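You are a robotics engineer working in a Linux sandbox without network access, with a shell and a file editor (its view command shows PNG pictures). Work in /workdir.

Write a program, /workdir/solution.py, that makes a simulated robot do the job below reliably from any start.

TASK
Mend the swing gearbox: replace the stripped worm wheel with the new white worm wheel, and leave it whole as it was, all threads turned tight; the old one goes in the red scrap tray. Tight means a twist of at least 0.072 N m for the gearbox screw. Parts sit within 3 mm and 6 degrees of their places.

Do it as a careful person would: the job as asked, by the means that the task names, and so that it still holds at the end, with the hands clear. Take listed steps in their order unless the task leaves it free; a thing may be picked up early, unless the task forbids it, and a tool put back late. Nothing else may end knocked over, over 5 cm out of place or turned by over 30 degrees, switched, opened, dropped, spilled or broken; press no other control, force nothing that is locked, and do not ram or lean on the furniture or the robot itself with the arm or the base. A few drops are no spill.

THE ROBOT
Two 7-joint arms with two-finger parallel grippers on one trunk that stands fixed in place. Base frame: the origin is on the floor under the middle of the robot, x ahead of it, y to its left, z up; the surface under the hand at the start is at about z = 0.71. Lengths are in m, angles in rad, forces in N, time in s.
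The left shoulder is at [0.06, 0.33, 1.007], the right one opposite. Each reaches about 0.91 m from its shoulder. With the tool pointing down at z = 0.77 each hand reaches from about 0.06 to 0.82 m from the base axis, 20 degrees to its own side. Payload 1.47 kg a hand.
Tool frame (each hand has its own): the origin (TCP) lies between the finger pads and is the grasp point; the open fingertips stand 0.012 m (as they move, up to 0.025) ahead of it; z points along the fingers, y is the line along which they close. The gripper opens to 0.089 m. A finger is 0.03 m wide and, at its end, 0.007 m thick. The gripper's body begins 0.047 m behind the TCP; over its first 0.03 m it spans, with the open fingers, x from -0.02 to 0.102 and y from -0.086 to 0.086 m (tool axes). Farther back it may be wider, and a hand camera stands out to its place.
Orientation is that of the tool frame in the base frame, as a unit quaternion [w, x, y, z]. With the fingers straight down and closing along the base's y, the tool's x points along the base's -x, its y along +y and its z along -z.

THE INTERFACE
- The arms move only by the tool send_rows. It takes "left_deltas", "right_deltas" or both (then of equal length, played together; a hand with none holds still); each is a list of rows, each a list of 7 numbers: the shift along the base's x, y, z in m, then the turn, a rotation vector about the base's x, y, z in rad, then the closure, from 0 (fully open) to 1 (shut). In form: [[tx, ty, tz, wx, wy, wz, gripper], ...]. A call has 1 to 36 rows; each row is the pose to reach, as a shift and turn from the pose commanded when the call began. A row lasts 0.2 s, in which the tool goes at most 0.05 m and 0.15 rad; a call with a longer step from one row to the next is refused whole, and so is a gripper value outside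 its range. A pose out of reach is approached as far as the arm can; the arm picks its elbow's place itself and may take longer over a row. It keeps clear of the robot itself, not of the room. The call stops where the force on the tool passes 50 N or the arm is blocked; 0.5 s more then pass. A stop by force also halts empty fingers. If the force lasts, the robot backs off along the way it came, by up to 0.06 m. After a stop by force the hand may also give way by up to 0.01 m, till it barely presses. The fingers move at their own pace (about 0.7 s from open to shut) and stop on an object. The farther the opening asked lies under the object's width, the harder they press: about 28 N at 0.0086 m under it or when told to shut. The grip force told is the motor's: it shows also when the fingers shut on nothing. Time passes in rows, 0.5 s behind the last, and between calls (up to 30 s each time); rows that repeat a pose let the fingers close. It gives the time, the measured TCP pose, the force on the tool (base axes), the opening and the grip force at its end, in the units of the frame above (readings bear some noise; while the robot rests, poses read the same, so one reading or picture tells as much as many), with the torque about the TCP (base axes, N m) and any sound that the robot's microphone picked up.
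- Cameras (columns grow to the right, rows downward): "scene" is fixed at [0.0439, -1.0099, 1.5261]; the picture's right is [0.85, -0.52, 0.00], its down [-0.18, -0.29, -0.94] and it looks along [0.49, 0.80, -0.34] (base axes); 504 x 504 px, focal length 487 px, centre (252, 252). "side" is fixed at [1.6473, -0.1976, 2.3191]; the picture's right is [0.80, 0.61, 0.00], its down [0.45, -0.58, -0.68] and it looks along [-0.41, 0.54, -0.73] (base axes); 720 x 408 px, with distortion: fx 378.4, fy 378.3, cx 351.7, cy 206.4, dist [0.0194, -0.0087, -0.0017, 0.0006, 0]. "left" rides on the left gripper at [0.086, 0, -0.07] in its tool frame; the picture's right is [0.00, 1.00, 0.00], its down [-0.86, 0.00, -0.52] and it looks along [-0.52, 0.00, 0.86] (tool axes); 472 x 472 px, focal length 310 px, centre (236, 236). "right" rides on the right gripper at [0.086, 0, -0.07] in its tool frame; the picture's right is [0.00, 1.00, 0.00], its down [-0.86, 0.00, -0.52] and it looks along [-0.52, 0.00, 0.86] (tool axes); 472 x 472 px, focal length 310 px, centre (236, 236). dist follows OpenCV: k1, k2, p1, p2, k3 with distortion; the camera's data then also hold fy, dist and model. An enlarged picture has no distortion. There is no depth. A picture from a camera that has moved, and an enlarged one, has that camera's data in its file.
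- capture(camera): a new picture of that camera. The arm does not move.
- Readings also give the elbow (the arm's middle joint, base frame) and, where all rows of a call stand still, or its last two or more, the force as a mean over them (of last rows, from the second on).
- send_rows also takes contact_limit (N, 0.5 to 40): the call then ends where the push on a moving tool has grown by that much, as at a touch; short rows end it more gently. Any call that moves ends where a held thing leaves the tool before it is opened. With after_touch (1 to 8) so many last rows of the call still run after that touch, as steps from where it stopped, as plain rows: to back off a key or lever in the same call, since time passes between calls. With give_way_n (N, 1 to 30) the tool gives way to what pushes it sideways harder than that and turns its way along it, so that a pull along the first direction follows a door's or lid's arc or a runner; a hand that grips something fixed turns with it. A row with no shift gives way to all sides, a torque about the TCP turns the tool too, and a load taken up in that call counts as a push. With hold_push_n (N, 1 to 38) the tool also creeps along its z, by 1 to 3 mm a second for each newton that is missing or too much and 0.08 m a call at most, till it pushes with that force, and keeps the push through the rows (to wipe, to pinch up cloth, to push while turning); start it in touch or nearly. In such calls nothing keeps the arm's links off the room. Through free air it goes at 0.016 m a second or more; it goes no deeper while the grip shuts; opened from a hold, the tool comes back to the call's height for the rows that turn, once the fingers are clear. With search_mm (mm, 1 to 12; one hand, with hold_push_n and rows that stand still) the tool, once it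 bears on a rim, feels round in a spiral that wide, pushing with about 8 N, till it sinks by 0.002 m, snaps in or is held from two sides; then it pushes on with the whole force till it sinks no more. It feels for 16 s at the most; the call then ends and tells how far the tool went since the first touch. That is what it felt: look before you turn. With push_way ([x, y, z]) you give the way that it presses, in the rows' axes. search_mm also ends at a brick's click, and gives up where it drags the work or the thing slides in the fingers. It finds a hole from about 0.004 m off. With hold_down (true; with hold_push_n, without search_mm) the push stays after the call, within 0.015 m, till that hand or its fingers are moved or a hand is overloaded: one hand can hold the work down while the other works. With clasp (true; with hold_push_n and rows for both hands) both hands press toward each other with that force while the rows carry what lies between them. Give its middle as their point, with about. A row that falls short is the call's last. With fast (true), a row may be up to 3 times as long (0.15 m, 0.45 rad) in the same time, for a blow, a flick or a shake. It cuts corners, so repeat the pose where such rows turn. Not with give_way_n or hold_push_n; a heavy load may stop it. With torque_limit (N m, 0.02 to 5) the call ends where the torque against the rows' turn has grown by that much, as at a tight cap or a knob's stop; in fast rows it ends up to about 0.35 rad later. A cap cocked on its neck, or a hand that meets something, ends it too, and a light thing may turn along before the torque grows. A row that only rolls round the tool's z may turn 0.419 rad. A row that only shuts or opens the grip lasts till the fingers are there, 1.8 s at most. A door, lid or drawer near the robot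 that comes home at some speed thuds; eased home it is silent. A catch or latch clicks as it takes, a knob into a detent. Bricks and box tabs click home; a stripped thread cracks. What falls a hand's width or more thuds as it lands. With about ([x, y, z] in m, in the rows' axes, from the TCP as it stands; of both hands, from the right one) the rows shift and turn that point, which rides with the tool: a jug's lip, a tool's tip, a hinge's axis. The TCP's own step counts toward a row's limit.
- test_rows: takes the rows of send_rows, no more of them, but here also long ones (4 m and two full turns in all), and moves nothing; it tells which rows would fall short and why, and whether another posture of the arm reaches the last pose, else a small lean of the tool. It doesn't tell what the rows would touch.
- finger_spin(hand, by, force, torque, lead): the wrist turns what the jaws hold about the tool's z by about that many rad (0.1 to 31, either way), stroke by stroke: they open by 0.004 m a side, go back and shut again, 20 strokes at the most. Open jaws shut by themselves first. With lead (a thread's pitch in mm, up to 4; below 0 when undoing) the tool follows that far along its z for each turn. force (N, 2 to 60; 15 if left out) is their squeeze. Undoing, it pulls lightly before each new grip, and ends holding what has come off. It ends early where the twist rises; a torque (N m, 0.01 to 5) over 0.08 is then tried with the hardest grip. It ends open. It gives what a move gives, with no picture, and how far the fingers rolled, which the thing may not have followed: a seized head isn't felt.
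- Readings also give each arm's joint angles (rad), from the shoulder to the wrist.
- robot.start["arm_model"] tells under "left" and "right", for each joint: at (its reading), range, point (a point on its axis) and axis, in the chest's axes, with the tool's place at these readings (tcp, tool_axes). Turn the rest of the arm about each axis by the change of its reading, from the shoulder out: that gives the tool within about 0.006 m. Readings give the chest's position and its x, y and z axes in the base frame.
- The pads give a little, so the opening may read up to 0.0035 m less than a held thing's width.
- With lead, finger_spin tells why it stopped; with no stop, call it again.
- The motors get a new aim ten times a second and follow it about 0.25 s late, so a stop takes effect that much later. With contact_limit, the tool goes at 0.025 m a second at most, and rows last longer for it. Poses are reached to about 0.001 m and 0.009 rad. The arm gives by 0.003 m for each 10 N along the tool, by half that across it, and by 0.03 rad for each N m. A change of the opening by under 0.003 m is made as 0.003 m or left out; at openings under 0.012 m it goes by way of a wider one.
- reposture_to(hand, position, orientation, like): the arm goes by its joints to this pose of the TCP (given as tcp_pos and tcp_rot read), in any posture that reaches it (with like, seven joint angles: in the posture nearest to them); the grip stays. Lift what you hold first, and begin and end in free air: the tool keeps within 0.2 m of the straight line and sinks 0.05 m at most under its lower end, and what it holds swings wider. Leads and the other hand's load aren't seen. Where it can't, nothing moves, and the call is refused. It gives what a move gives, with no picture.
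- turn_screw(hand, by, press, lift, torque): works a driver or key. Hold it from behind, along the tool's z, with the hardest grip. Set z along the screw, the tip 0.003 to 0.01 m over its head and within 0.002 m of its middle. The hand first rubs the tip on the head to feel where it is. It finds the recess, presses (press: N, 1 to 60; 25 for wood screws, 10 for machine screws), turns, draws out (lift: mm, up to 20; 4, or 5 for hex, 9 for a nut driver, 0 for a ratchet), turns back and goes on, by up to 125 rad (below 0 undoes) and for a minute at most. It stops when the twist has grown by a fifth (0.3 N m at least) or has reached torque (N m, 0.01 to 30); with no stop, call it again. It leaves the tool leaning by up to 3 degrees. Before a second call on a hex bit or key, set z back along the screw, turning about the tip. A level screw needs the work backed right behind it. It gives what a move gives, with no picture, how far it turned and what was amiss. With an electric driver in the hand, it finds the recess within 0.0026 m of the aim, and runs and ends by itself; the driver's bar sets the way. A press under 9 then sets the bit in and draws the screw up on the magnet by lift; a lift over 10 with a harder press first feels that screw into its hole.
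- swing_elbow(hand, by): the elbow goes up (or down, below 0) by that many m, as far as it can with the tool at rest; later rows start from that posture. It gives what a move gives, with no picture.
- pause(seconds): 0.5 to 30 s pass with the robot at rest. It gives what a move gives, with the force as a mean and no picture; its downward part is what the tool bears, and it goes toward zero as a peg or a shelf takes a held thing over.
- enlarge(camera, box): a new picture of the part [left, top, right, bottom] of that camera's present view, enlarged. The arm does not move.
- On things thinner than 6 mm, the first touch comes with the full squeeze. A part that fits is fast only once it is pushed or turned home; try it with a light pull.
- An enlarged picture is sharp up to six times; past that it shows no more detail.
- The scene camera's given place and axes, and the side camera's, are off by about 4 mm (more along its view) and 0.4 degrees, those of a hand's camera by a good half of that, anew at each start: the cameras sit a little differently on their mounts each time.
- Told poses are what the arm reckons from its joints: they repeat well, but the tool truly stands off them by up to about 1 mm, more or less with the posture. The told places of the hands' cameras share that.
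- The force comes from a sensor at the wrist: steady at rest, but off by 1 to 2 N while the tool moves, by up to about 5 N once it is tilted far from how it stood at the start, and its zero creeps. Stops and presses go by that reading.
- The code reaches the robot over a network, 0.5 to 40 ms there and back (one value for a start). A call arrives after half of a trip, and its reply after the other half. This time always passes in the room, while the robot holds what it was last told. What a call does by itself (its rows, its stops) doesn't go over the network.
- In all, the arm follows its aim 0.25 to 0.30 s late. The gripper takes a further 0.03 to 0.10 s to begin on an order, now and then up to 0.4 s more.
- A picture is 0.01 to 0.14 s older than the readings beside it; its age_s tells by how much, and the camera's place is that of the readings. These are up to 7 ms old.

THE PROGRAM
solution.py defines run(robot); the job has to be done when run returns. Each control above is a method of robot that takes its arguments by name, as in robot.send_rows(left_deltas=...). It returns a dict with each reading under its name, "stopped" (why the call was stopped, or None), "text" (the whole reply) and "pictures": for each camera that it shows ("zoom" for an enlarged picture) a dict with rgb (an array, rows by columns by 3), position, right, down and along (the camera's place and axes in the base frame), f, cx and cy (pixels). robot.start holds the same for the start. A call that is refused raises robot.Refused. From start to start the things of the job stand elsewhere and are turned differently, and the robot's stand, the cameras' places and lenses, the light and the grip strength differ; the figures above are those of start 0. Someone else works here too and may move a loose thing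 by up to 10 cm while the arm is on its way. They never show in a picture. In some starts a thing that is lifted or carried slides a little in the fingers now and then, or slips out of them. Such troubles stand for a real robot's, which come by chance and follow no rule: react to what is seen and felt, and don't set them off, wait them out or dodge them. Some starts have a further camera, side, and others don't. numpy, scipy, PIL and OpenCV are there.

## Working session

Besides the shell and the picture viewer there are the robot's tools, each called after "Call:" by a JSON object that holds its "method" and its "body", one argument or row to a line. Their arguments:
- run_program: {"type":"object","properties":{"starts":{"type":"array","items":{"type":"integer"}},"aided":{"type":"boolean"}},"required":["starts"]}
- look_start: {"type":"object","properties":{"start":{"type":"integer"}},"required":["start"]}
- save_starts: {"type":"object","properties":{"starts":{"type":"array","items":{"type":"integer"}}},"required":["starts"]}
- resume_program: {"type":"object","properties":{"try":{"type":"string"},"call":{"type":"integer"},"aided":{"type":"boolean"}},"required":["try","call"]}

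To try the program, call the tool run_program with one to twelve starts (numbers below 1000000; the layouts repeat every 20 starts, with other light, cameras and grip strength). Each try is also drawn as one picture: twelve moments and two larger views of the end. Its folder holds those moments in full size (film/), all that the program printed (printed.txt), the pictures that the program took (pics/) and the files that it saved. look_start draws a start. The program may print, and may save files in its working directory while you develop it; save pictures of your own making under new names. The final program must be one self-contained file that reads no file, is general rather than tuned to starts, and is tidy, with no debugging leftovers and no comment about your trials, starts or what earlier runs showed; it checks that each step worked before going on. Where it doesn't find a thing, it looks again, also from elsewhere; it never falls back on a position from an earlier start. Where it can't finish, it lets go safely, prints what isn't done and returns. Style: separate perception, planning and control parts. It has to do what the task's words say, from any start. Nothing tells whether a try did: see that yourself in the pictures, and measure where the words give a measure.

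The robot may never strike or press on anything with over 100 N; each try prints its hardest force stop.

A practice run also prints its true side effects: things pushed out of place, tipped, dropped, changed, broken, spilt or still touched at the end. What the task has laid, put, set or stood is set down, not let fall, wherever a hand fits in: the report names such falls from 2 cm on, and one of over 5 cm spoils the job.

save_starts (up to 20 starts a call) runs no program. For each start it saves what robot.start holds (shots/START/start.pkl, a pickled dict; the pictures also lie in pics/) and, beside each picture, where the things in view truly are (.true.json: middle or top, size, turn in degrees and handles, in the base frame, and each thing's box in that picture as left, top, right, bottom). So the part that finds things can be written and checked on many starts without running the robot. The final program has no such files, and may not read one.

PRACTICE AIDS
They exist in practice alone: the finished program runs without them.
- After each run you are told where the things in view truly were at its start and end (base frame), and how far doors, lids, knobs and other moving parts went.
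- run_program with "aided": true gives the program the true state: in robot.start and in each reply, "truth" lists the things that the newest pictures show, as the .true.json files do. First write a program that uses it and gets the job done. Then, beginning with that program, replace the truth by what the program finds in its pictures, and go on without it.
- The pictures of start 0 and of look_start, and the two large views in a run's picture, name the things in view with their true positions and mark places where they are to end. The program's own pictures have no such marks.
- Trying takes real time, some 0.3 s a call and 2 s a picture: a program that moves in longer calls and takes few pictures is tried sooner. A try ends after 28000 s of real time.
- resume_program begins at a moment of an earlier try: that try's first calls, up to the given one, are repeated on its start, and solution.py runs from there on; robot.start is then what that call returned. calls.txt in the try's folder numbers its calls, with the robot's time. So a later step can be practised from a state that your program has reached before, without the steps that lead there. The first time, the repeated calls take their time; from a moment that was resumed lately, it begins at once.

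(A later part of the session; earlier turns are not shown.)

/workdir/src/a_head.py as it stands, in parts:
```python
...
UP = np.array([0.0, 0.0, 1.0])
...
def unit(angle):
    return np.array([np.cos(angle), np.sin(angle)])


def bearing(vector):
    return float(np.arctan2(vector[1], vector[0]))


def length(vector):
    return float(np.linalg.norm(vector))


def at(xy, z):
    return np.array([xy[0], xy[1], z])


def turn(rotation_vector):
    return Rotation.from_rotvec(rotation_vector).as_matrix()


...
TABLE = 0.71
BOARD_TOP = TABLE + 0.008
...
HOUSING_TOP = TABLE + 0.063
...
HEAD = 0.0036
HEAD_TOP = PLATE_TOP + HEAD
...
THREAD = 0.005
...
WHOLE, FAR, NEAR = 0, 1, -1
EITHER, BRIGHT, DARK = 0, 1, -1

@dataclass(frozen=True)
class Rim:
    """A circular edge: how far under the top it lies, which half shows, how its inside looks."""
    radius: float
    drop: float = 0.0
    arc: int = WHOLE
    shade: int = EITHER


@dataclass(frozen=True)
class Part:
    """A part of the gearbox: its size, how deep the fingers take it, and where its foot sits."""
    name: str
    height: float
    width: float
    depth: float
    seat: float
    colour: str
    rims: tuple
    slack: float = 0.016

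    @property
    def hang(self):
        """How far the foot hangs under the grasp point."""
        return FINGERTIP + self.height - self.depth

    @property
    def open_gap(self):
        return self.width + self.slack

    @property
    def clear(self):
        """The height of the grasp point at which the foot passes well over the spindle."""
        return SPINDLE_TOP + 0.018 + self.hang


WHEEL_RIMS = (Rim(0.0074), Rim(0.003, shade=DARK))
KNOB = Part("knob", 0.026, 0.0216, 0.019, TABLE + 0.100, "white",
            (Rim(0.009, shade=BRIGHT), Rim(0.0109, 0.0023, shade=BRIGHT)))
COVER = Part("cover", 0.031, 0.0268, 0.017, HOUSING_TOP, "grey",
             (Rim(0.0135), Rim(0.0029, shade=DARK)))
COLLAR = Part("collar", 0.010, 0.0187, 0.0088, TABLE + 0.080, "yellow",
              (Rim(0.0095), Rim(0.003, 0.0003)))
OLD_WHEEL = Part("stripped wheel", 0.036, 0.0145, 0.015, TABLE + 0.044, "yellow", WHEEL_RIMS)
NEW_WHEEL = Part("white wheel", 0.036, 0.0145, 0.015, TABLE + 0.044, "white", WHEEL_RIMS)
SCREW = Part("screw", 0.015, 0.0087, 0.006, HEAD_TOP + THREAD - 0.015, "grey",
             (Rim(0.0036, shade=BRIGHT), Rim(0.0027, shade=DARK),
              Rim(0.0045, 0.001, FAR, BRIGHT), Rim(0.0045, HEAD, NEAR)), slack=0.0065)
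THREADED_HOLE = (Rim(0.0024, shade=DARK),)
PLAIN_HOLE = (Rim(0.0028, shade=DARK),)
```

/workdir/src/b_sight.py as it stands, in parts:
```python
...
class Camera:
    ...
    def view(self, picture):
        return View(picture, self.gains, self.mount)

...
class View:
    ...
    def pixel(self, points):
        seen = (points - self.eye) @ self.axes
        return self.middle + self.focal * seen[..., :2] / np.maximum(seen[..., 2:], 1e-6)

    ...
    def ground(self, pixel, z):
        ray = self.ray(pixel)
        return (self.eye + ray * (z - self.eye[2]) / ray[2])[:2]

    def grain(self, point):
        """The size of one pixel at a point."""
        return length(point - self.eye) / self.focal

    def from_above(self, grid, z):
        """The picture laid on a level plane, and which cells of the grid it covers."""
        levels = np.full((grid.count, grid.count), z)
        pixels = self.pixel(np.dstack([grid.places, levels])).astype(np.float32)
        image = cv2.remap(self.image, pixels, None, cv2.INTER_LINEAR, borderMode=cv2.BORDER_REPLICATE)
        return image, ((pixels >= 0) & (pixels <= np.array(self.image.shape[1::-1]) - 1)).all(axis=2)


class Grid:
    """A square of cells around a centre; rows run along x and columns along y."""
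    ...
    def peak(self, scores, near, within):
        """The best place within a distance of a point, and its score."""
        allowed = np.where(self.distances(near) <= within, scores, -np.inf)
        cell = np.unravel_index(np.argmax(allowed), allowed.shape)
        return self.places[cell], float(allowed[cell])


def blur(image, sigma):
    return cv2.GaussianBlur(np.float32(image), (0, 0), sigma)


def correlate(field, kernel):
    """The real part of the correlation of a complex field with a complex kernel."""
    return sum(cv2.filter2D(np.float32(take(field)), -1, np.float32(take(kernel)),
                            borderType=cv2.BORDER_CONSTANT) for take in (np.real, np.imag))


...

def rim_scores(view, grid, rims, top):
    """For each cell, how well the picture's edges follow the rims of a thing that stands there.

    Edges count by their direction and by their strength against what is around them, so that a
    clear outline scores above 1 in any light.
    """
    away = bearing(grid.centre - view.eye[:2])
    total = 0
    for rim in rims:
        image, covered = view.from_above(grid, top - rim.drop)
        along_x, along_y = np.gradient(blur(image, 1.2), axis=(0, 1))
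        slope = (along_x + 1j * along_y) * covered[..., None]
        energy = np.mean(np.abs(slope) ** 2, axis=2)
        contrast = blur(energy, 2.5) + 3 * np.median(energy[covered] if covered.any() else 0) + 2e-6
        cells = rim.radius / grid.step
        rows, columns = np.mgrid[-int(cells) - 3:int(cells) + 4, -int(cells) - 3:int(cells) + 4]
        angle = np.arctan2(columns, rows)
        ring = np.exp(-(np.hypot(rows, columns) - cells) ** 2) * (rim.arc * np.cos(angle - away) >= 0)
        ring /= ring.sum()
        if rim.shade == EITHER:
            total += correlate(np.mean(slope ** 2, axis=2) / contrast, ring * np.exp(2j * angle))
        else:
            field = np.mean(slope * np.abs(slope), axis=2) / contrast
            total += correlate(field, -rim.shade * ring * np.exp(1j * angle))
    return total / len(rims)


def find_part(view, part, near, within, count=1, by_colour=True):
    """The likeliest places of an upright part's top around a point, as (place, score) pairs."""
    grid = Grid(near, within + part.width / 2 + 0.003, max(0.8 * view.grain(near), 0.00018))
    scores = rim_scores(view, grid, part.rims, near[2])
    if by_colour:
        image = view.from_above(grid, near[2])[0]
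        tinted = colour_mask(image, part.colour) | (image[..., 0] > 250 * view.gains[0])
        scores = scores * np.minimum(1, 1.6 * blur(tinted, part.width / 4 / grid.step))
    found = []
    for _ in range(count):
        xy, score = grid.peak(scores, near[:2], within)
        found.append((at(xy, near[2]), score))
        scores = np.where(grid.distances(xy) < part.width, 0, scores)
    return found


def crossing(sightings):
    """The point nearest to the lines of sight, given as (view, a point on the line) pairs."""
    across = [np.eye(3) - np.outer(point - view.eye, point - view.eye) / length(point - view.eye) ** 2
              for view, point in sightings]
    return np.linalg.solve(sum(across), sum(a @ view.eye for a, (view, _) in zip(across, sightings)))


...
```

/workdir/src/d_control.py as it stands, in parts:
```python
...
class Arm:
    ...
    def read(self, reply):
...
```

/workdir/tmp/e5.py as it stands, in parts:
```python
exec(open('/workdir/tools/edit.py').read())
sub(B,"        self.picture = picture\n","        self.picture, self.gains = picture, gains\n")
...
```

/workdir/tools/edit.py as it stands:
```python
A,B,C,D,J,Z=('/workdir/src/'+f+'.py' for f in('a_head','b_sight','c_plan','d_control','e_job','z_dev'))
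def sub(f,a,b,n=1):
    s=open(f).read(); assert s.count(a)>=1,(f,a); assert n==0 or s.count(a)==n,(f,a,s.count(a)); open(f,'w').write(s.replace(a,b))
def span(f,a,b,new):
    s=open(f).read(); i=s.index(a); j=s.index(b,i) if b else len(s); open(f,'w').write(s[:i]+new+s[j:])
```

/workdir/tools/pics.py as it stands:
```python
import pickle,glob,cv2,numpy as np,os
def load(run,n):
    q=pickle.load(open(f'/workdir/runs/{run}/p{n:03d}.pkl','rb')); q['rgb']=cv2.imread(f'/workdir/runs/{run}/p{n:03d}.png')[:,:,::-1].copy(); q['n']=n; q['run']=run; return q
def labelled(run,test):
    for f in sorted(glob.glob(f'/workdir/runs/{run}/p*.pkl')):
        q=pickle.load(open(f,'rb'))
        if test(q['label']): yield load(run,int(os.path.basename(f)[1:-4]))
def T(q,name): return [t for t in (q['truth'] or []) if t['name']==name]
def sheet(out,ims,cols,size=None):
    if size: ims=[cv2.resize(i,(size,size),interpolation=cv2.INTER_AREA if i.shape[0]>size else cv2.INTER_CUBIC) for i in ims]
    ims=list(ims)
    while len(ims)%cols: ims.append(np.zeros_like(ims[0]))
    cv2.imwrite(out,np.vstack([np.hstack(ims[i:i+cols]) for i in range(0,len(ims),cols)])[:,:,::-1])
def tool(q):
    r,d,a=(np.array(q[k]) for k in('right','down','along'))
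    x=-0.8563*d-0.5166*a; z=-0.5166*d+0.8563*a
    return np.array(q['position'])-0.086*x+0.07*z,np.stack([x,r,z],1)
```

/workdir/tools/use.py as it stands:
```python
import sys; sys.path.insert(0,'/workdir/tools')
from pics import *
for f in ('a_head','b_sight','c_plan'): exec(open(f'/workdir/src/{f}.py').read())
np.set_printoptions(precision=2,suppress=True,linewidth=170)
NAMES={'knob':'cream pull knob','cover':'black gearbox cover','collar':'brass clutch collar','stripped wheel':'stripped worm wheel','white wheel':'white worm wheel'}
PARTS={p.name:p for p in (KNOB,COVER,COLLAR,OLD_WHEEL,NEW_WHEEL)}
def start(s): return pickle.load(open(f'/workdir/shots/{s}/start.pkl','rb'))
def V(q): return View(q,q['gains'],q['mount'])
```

View /workdir/tmp/g.png

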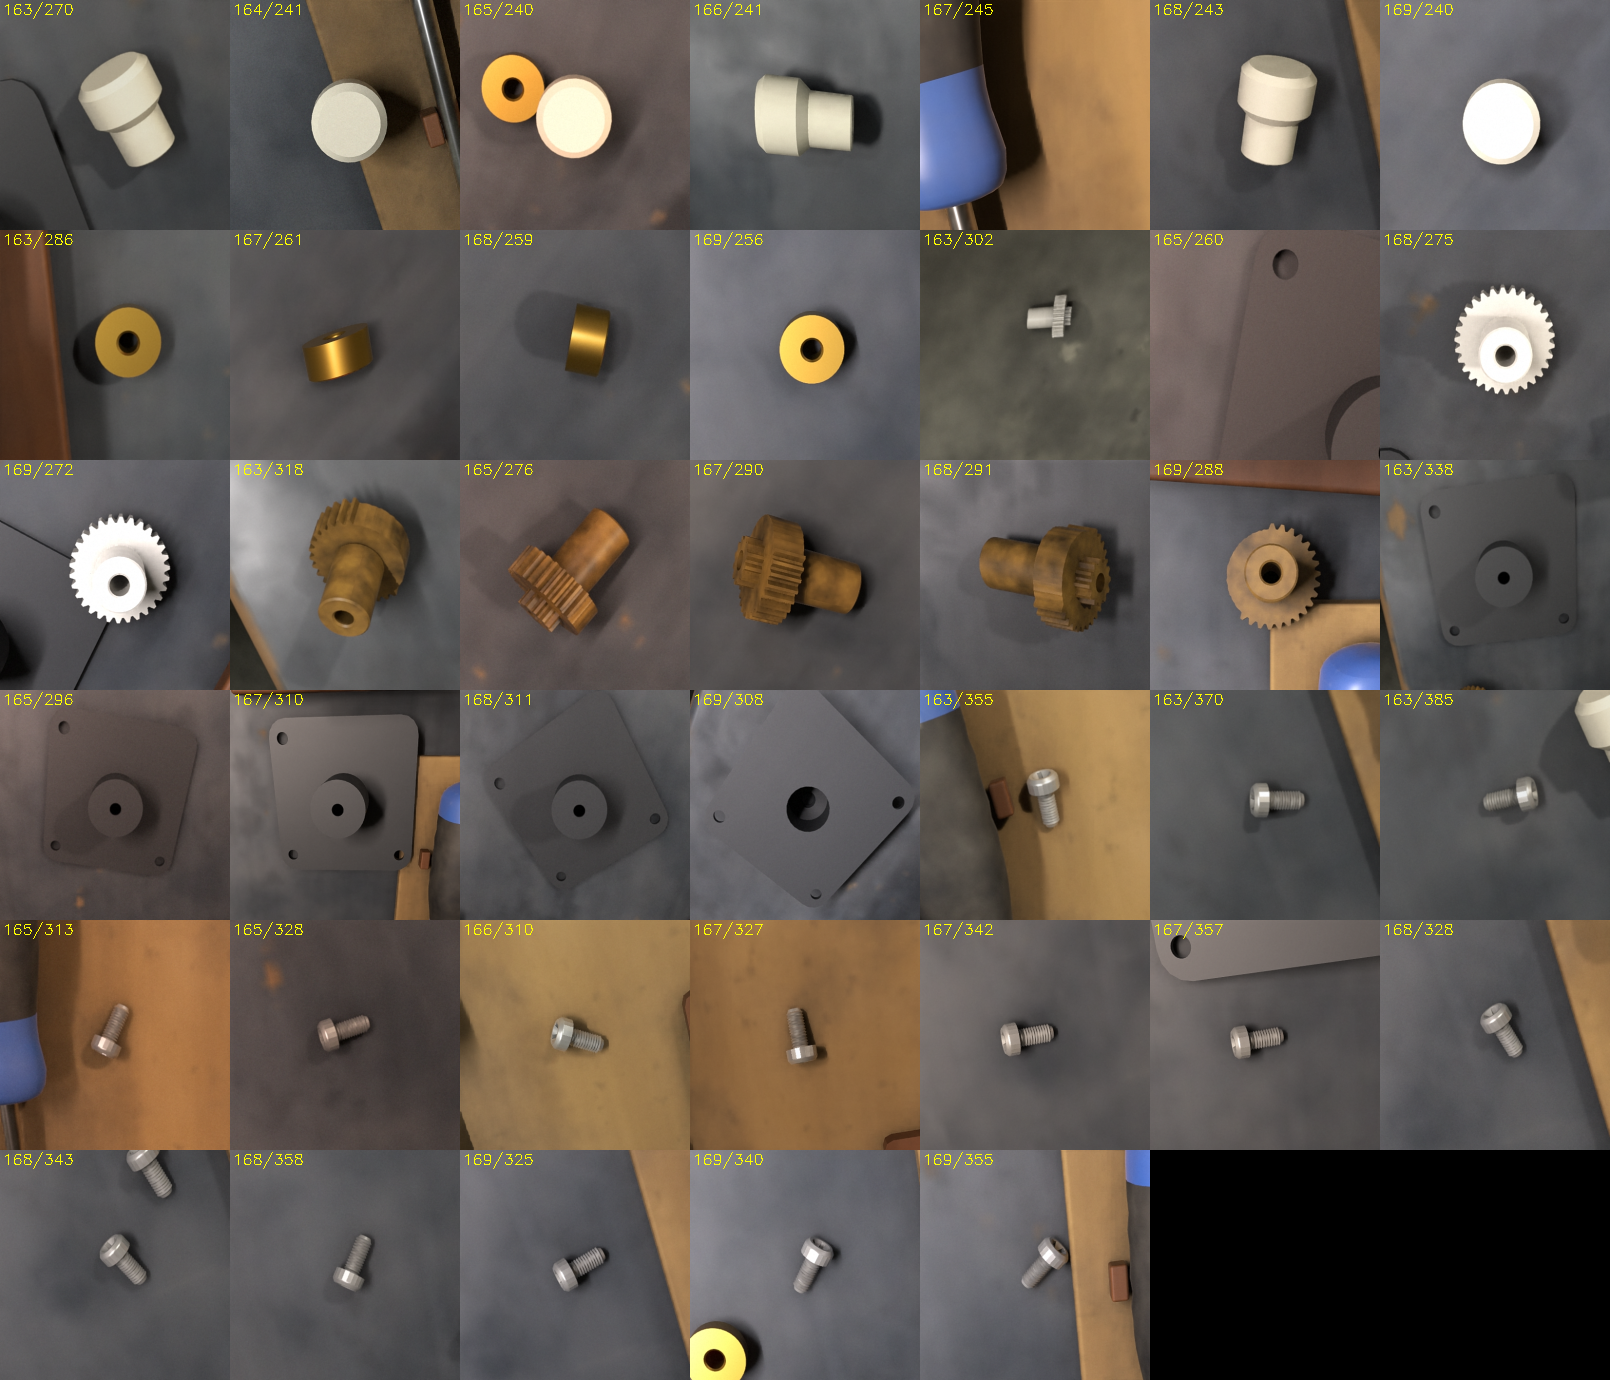

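```bash
cd /workdir && cat > tmp/e6.py <<'E'
exec(open('/workdir/tools/edit.py').read())
sub(A,'''@dataclass(frozen=True)
class Part:
''','''@dataclass(frozen=True)
class Shape:
    """A turned part's outline as (height, radius) steps, and the tilts at which it can lie.

    Heights count from the middle of its widest stretch, which is where a fallen part is gripped.
    """
    outline: tuple
    tilts: tuple

    @property
    def width(self):
        return 2 * max(radius for _, radius in self.outline)

    @property
    def thickness(self):
        return 2 * max(height for height, radius in self.outline if 2 * radius == self.width)

    def lowest(self, tilt):
        """How far the tilted part reaches under its middle."""
        return max(radius * np.sin(tilt) - height * np.cos(tilt) for height, radius in self.outline)


def shape(outline_mm, tilts_degrees):
    return Shape(tuple((height / 1000, radius / 1000) for height, radius in outline_mm),
                 tuple(np.radians(tilts_degrees)))


@dataclass(frozen=True)
class Part:
''')
sub(A,"    rims: tuple\n    slack","    rims: tuple\n    shape: Shape = None\n    slack")
span(A,"WHEEL_RIMS =","THREADED_HOLE",'''WHEEL_RIMS = (Rim(0.0074), Rim(0.003, shade=DARK))
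WHEEL_SHAPE = shape([(-9.5, 7.3), (-5, 7.3), (-5, 14), (5, 14), (5, 7.4), (26.5, 7.4)], [0, 33, 108, 180])
KNOB = Part("knob", 0.026, 0.0216, 0.019, TABLE + 0.100, "white",
            (Rim(0.009, shade=BRIGHT), Rim(0.0109, 0.0023, shade=BRIGHT)),
            shape([(-19, 7.6), (-7, 7.6), (-4.7, 10.9), (4.7, 10.9), (7, 9)], [0, 78, 90, 180]))
COVER = Part("cover", 0.031, 0.0268, 0.017, HOUSING_TOP, "grey",
             (Rim(0.0135), Rim(0.0029, shade=DARK)))
COLLAR = Part("collar", 0.010, 0.0187, 0.0088, TABLE + 0.080, "yellow",
              (Rim(0.0095), Rim(0.003, 0.0003)),
              shape([(-5, 9.5), (5, 9.5)], [0, 90]))
OLD_WHEEL = Part("stripped wheel", 0.036, 0.0145, 0.015, TABLE + 0.044, "yellow", WHEEL_RIMS, WHEEL_SHAPE)
NEW_WHEEL = Part("white wheel", 0.036, 0.0145, 0.015, TABLE + 0.044, "white", WHEEL_RIMS, WHEEL_SHAPE)
SCREW = Part("screw", 0.015, 0.0087, 0.006, HEAD_TOP + THREAD - 0.015, "grey",
             (Rim(0.0036, shade=BRIGHT), Rim(0.0027, shade=DARK),
              Rim(0.0045, 0.001, FAR, BRIGHT), Rim(0.0045, HEAD, NEAR)),
             shape([(-12.4, 1.9), (-11.6, 2.5), (-1.5, 2.5), (-1.5, 4.5), (1.5, 4.5), (2.6, 3.6)], [77, 180]),
             slack=0.0065)
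''')
span(B,"def rim_scores","def find_part",'''def edge_field(view, grid, z):
    """The slopes of the picture on a level plane, scaled so that a clear edge is above 1 in any light."""
    image, covered = view.from_above(grid, z)
    along_x, along_y = np.gradient(blur(image, 1.2), axis=(0, 1))
    slope = (along_x + 1j * along_y) * covered[..., None]
    energy = np.mean(np.abs(slope) ** 2, axis=2)
    contrast = blur(energy, 2.5) + 3 * np.median(energy[covered] if covered.any() else 0) + 2e-6
    return slope / np.sqrt(contrast)[..., None]


def rim_scores(view, grid, rims, top):
    """For each cell, how well the picture's edges follow the rims of a thing that stands there."""
    away = bearing(grid.centre - view.eye[:2])
    total = 0
    for rim in rims:
        slope = edge_field(view, grid, top - rim.drop)
        cells = rim.radius / grid.step
        rows, columns = np.mgrid[-int(cells) - 3:int(cells) + 4, -int(cells) - 3:int(cells) + 4]
        angle = np.arctan2(columns, rows)
        ring = np.exp(-(np.hypot(rows, columns) - cells) ** 2) * (rim.arc * np.cos(angle - away) >= 0)
        ring /= ring.sum()
        if rim.shade == EITHER:
            total += correlate(np.mean(slope ** 2, axis=2), ring * np.exp(2j * angle))
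        else:
            total += correlate(np.mean(slope * np.abs(slope), axis=2), -rim.shade * ring * np.exp(1j * angle))
    return total / len(rims)


''')
sub(B,"def crossing(",'''@dataclass
class Lying:
    """A part as it has come to rest: its middle, its axis's tilt, and where its top end points."""
    middle: np.ndarray
    tilt: float
    direction: float
    score: float = 0.0

    @property
    def axes(self):
        return turn(self.direction * UP) @ turn([0, self.tilt, 0])


def outline(view, part, lying, step):
    """The edge that a lying part shows on the level plane through its middle, as a kernel."""
    around = np.linspace(0, 2 * np.pi, 24, endpoint=False)
    circles = np.array([np.c_[radius * unit(around).T, 0 * around + height] for height, radius in part.shape.outline])
    rays = lying.middle + circles @ lying.axes.T - view.eye
    cells = (view.eye + rays * (lying.middle[2] - view.eye[2]) / rays[..., 2:] - lying.middle)[..., 1::-1] / step
    half = int(np.abs(cells).max()) + 4
    mask = np.zeros((6 * half + 3,) * 2, np.uint8)
    for ends in zip(cells, cells[1:]):
        cv2.fillConvexPoly(mask, cv2.convexHull(np.int32(3 * (np.vstack(ends) + half) + 1.5)), 1)
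    along_x, along_y = np.gradient(blur(mask, 1.5)[1::3, 1::3])
    slope = along_x + 1j * along_y
    return slope ** 2 / np.sum(np.abs(slope) ** 2)


def find_lying(views, part, near, within, floors=(TABLE, BOARD_TOP), turns=36):
    """The way of lying around a place that best fits a part's outline in all the views."""
    step = max(part.shape.width / 40, *(0.8 * view.grain(near) for view in views))
    grid = Grid(near, within + part.height, step)
    fields = {}

    def fit(guess):
        z = guess.middle[2]
        if z not in fields:
            fields[z] = [np.mean(edge_field(view, grid, z) ** 2, axis=2) for view in views]
        scores = sum(correlate(field, outline(view, part, guess, step)) for view, field in zip(views, fields[z]))
        xy, score = grid.peak(scores / len(views), near[:2], within)
        return Lying(at(xy, z), guess.tilt, guess.direction, score)

    def best(guesses):
        return max(map(fit, guesses), key=lambda lying: lying.score)

    rough = best(Lying(at(near, floor + part.shape.lowest(tilt)), tilt, 2 * np.pi * k / turns)
                 for floor in floors for tilt in part.shape.tilts for k in range(turns if 0 < tilt < 3 else 1))
    return best(Lying(rough.middle, rough.tilt, rough.direction + aside) for aside in np.linspace(-4, 4, 7) / turns)


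def crossing(''')
E
python tmp/e6.py; cat > tmp/t9.py <<'E'
exec(open('/workdir/tools/use.py').read())
import time
NAMES['screw']='gearbox screw'; PARTS['screw']=SCREW
def draw(q,part,ly):
    v=V(q); im=q['rgb'].copy(); a=np.linspace(0,2*np.pi,40)
    c=np.array([np.c_[r*unit(a).T,0*a+h] for h,r in part.shape.outline]); px=v.pixel(ly.middle+c@ly.axes.T)
    m=np.zeros(im.shape[:2],np.uint8)
    for e in zip(px,px[1:]): cv2.fillConvexPoly(m,cv2.convexHull(np.int32(np.vstack(e)+.5)),1)
    cv2.drawContours(im,cv2.findContours(m,cv2.RETR_LIST,cv2.CHAIN_APPROX_NONE)[0],-1,(0,255,0),1)
    x,y=np.int32(v.pixel(ly.middle)); h=int(im.shape[0]*(0.17 if part is SCREW else 0.4)); x=np.clip(x,h,im.shape[0]-h); y=np.clip(y,h,im.shape[0]-h)
    return cv2.resize(im[y-h:y+h,x-h:x+h],(200,200),interpolation=cv2.INTER_AREA)
if __name__=='__main__':
  ims=[]
  for s in range(162,170):
    run=f'034_start{s}'
    qs=[q for q in labelled(run,lambda l:'record' in l) if abs(q['f']-310)>60]
    for a,b in zip(qs[::2],qs[1::2]):
        name=a['label'].split('[')[-1][:-1]; part=PARTS[name]
        if part is COVER: continue
        c=V(a).ground(np.array(a['rgb'].shape[:2])/2,0.72)
        ts=T(a,NAMES[name])+T(b,NAMES[name])
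        if not ts: continue
        t=min(ts,key=lambda t:length(np.array(t['centre'][:2])-c))
        if t['centre'][2]<0.7: continue
        t0=time.time(); ly=find_lying([V(a),V(b)],part,np.array(t['centre'])+[0.002,-0.002,0],0.016); t0=time.time()-t0
        mid=(part.shape.outline[0][0]+part.shape.outline[-1][0])/2
        print(s,a['n'],name,t['tilt'],round(np.degrees(ly.tilt)),'err',1000*(ly.middle+mid*ly.axes[:,2]-t['centre']),'score %.2f'%ly.score,'%.1fs'%t0)
        ims+=[draw(a,part,ly)]
  sheet('tmp/g.png',ims,8)
E
python tmp/t9.py
```

```text
163 270 knob 78 78 err [0.32 0.53 0.39] score 1.93 1.1s
163 286 collar 0 0 err [-0.37  0.37  0.  ] score 1.88 0.4s
163 318 stripped wheel 33 33 err [-0.71  0.54  1.07] score 1.18 1.1s
163 355 screw 77 77 err [-0.2   0.88  0.94] score 1.35 1.3s
163 370 screw 77 77 err [-0.22  0.65  0.94] score 1.34 1.3s
163 385 screw 77 77 err [0.6  0.93 0.94] score 1.12 1.3s
164 241 knob 0 0 err [-0.18 -0.37  0.  ] score 1.94 1.2s
165 240 knob 0 0 err [ 0.37 -0.37  0.  ] score 1.89 1.2s
165 276 stripped wheel 108 108 err [-0.39 -0.29 -0.4 ] score 1.06 1.1s
165 313 screw 77 77 err [-0.04  0.37  0.94] score 1.01 1.3s
165 328 screw 77 77 err [0.46 0.6  0.94] score 1.05 1.4s
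166 241 knob 78 78 err [0.23 0.4  0.39] score 1.57 1.3s
167 261 collar 90 90 err [ 1.05 -2.   -0.5 ] score 1.05 0.4s
167 290 stripped wheel 108 108 err [-0.9  -0.64 -0.4 ] score 1.22 1.2s
167 327 screw 77 77 err [-0.2  -0.15  0.94] score 1.05 1.4s
167 342 screw 77 77 err [-0.25 -0.63  0.94] score 1.07 1.4s
167 357 screw 77 77 err [-0.2  -0.7   0.94] score 1.11 1.3s
168 243 knob 78 90 err [0.29 0.07 0.9 ] score 1.65 1.1s
168 259 collar 90 90 err [ 0.1   0.85 -0.5 ] score 1.40 0.4s
168 275 white wheel 0 0 err [ 0.6 -0.6 -0. ] score 1.60 1.1s
168 291 stripped wheel 108 108 err [ 0.92 -0.6  -0.4 ] score 1.35 1.1s
168 328 screw 77 77 err [ 0.75 -0.59  0.94] score 1.28 1.3s
168 343 screw 77 77 err [0.48 0.04 0.94] score 1.50 1.3s
168 358 screw 77 77 err [ 0.74 -0.15  0.94] score 1.17 1.2s
169 240 knob 0 0 err [ 0.37 -0.37  0.  ] score 1.87 1.2s
169 256 collar 0 0 err [ 0.1  -1.05  0.  ] score 1.63 0.4s
169 272 white wheel 0 0 err [-0.1 -0.6 -0. ] score 1.56 1.1s
169 288 stripped wheel 13 0 err [ 1.3 -1.3  7. ] score 0.97 1.1s
169 325 screw 77 77 err [ 0.2  -0.22  0.94] score 1.09 1.2s
169 340 screw 77 77 err [-0.26 -0.82  0.94] score 1.11 1.2s
169 355 screw 77 77 err [ 0.59 -0.12  0.94] score 0.85 1.2s
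```

```bash
cd /workdir && wc -l src/*.py && cat build.sh && cat src/a_head.py
```

```text
  189 src/a_head.py
  352 src/b_sight.py
  182 src/c_plan.py
  231 src/d_control.py
  832 src/e_job.py
  114 src/z_dev.py
 1900 total
#!/bin/sh
cd /workdir/src
if [ "$1" = final ]; then cat a_head.py b_sight.py c_plan.py d_control.py e_job.py > ../solution.py
else cat a_head.py b_sight.py c_plan.py d_control.py e_job.py z_dev.py > ../solution.py; fi
python -c "import ast;exec(open('../solution.py').read())" && python ../tools/undef.py; wc -l ../solution.py
"""Mend the swing gearbox of a pedestal fan: swap its stripped worm wheel for the new one.

The right hand takes the gearbox apart and builds it up again. The left hand holds the motor
down while the knob is pulled, brings the old wheel to the tray, and holds the screwdriver while
the right hand changes its grip on it.
"""
from dataclasses import dataclass
from functools import partial

import cv2
import numpy as np
from scipy.optimize import least_squares
from scipy.spatial.transform import Rotation

# ---------------------------------------------------------------------------------------------
# Geometry
# ---------------------------------------------------------------------------------------------

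UP = np.array([0.0, 0.0, 1.0])


class Unfinished(Exception):
    """A step of the job could not be done."""


class Slipped(Unfinished):
    """What the hand was to hold is not, or no longer, between its fingers."""


class Missing(Unfinished):
    """A thing is not where it was looked for."""


def wrap(angle):
    return (angle + np.pi) % (2 * np.pi) - np.pi


def unit(angle):
    return np.array([np.cos(angle), np.sin(angle)])


def bearing(vector):
    return float(np.arctan2(vector[1], vector[0]))


def length(vector):
    return float(np.linalg.norm(vector))


def at(xy, z):
    return np.array([xy[0], xy[1], z])


def turn(rotation_vector):
    return Rotation.from_rotvec(rotation_vector).as_matrix()


def tool_axes(heading, lean=(0, 0, 0)):
    """Axes of a tool that points down, camera side toward heading, and is then turned by lean."""
    c, s = unit(heading)
    return turn(lean) @ np.array([[c, s, 0], [s, -c, 0], [0, 0, -1.0]])


def lean_towards(direction, angle):
    """The lean that brings the wrist toward a compass direction."""
    return angle * at(unit(direction + np.pi / 2), 0)


# ---------------------------------------------------------------------------------------------
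# The shapes of the hand and of the work (m)
# ---------------------------------------------------------------------------------------------

FULL_GAP = 0.089
FINGERTIP = 0.0248
CAMERA_PLACE = np.array([0.086, 0.0, -0.07])
CAMERA_AXES = np.array([[0, 1, 0], [-0.856, 0, -0.517], [-0.517, 0, 0.856]])
SHOULDERS = {"left": np.array([0.06, 0.33]), "right": np.array([0.06, -0.33])}

TABLE = 0.71
BOARD_TOP = TABLE + 0.008
TRAY_FLOOR = TABLE + 0.004
HOUSING_TOP = TABLE + 0.063
SPINDLE_TOP = TABLE + 0.113
PLATE = 0.0037
PLATE_TOP = HOUSING_TOP + PLATE
PLATE_EDGE = 0.038
HEAD = 0.0036
HEAD_TOP = PLATE_TOP + HEAD
PITCH = 0.0007
THREAD = 0.005
RACK_TOP = BOARD_TOP + 0.007
SCREW_LAYOUT = np.array([[0.030, 0.031], [-0.030, 0.031], [-0.030, -0.031]])
MOTOR_CORNERS = np.array([[0.027, 0.022], [0.027, -0.022]])
RACK_LAYOUT = np.array([[-0.032, 0], [0, 0], [0.032, 0]])
DRIVER_AXIS = TABLE + 0.0235
DRIVER_SLOPE = np.radians(3.4)
HANDLE_WIDTH = 0.0335
NECK_WIDTH = 0.0274
SHAFT_RADIUS = 0.003
DRIVER_REACH = 0.176

WHOLE, FAR, NEAR = 0, 1, -1
EITHER, BRIGHT, DARK = 0, 1, -1


@dataclass(frozen=True)
class Rim:
    """A circular edge: how far under the top it lies, which half shows, how its inside looks."""
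    radius: float
    drop: float = 0.0
    arc: int = WHOLE
    shade: int = EITHER


@dataclass(frozen=True)
class Shape:
    """A turned part's outline as (height, radius) steps, and the tilts at which it can lie.

    Heights count from the middle of its widest stretch, which is where a fallen part is gripped.
    """
    outline: tuple
    tilts: tuple

    @property
    def width(self):
        return 2 * max(radius for _, radius in self.outline)

    @property
    def thickness(self):
        return 2 * max(height for height, radius in self.outline if 2 * radius == self.width)

    def lowest(self, tilt):
        """How far the tilted part reaches under its middle."""
        return max(radius * np.sin(tilt) - height * np.cos(tilt) for height, radius in self.outline)


def shape(outline_mm, tilts_degrees):
    return Shape(tuple((height / 1000, radius / 1000) for height, radius in outline_mm),
                 tuple(np.radians(tilts_degrees)))


@dataclass(frozen=True)
class Part:
    """A part of the gearbox: its size, how deep the fingers take it, and where its foot sits."""
    name: str
    height: float
    width: float
    depth: float
    seat: float
    colour: str
    rims: tuple
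    shape: Shape = None
    slack: float = 0.016

    @property
    def hang(self):
        """How far the foot hangs under the grasp point."""
        return FINGERTIP + self.height - self.depth

    @property
    def open_gap(self):
        return self.width + self.slack

    @property
    def clear(self):
        """The height of the grasp point at which the foot passes well over the spindle."""
        return SPINDLE_TOP + 0.018 + self.hang


WHEEL_RIMS = (Rim(0.0074), Rim(0.003, shade=DARK))
WHEEL_SHAPE = shape([(-9.5, 7.3), (-5, 7.3), (-5, 14), (5, 14), (5, 7.4), (26.5, 7.4)], [0, 33, 108, 180])
KNOB = Part("knob", 0.026, 0.0216, 0.019, TABLE + 0.100, "white",
            (Rim(0.009, shade=BRIGHT), Rim(0.0109, 0.0023, shade=BRIGHT)),
            shape([(-19, 7.6), (-7, 7.6), (-4.7, 10.9), (4.7, 10.9), (7, 9)], [0, 78, 90, 180]))
COVER = Part("cover", 0.031, 0.0268, 0.017, HOUSING_TOP, "grey",
             (Rim(0.0135), Rim(0.0029, shade=DARK)))
COLLAR = Part("collar", 0.010, 0.0187, 0.0088, TABLE + 0.080, "yellow",
              (Rim(0.0095), Rim(0.003, 0.0003)),
              shape([(-5, 9.5), (5, 9.5)], [0, 90]))
OLD_WHEEL = Part("stripped wheel", 0.036, 0.0145, 0.015, TABLE + 0.044, "yellow", WHEEL_RIMS, WHEEL_SHAPE)
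NEW_WHEEL = Part("white wheel", 0.036, 0.0145, 0.015, TABLE + 0.044, "white", WHEEL_RIMS, WHEEL_SHAPE)
SCREW = Part("screw", 0.015, 0.0087, 0.006, HEAD_TOP + THREAD - 0.015, "grey",
             (Rim(0.0036, shade=BRIGHT), Rim(0.0027, shade=DARK),
              Rim(0.0045, 0.001, FAR, BRIGHT), Rim(0.0045, HEAD, NEAR)),
             shape([(-12.4, 1.9), (-11.6, 2.5), (-1.5, 2.5), (-1.5, 4.5), (1.5, 4.5), (2.6, 3.6)], [77, 180]),
             slack=0.0065)
THREADED_HOLE = (Rim(0.0024, shade=DARK),)
PLAIN_HOLE = (Rim(0.0028, shade=DARK),)
```

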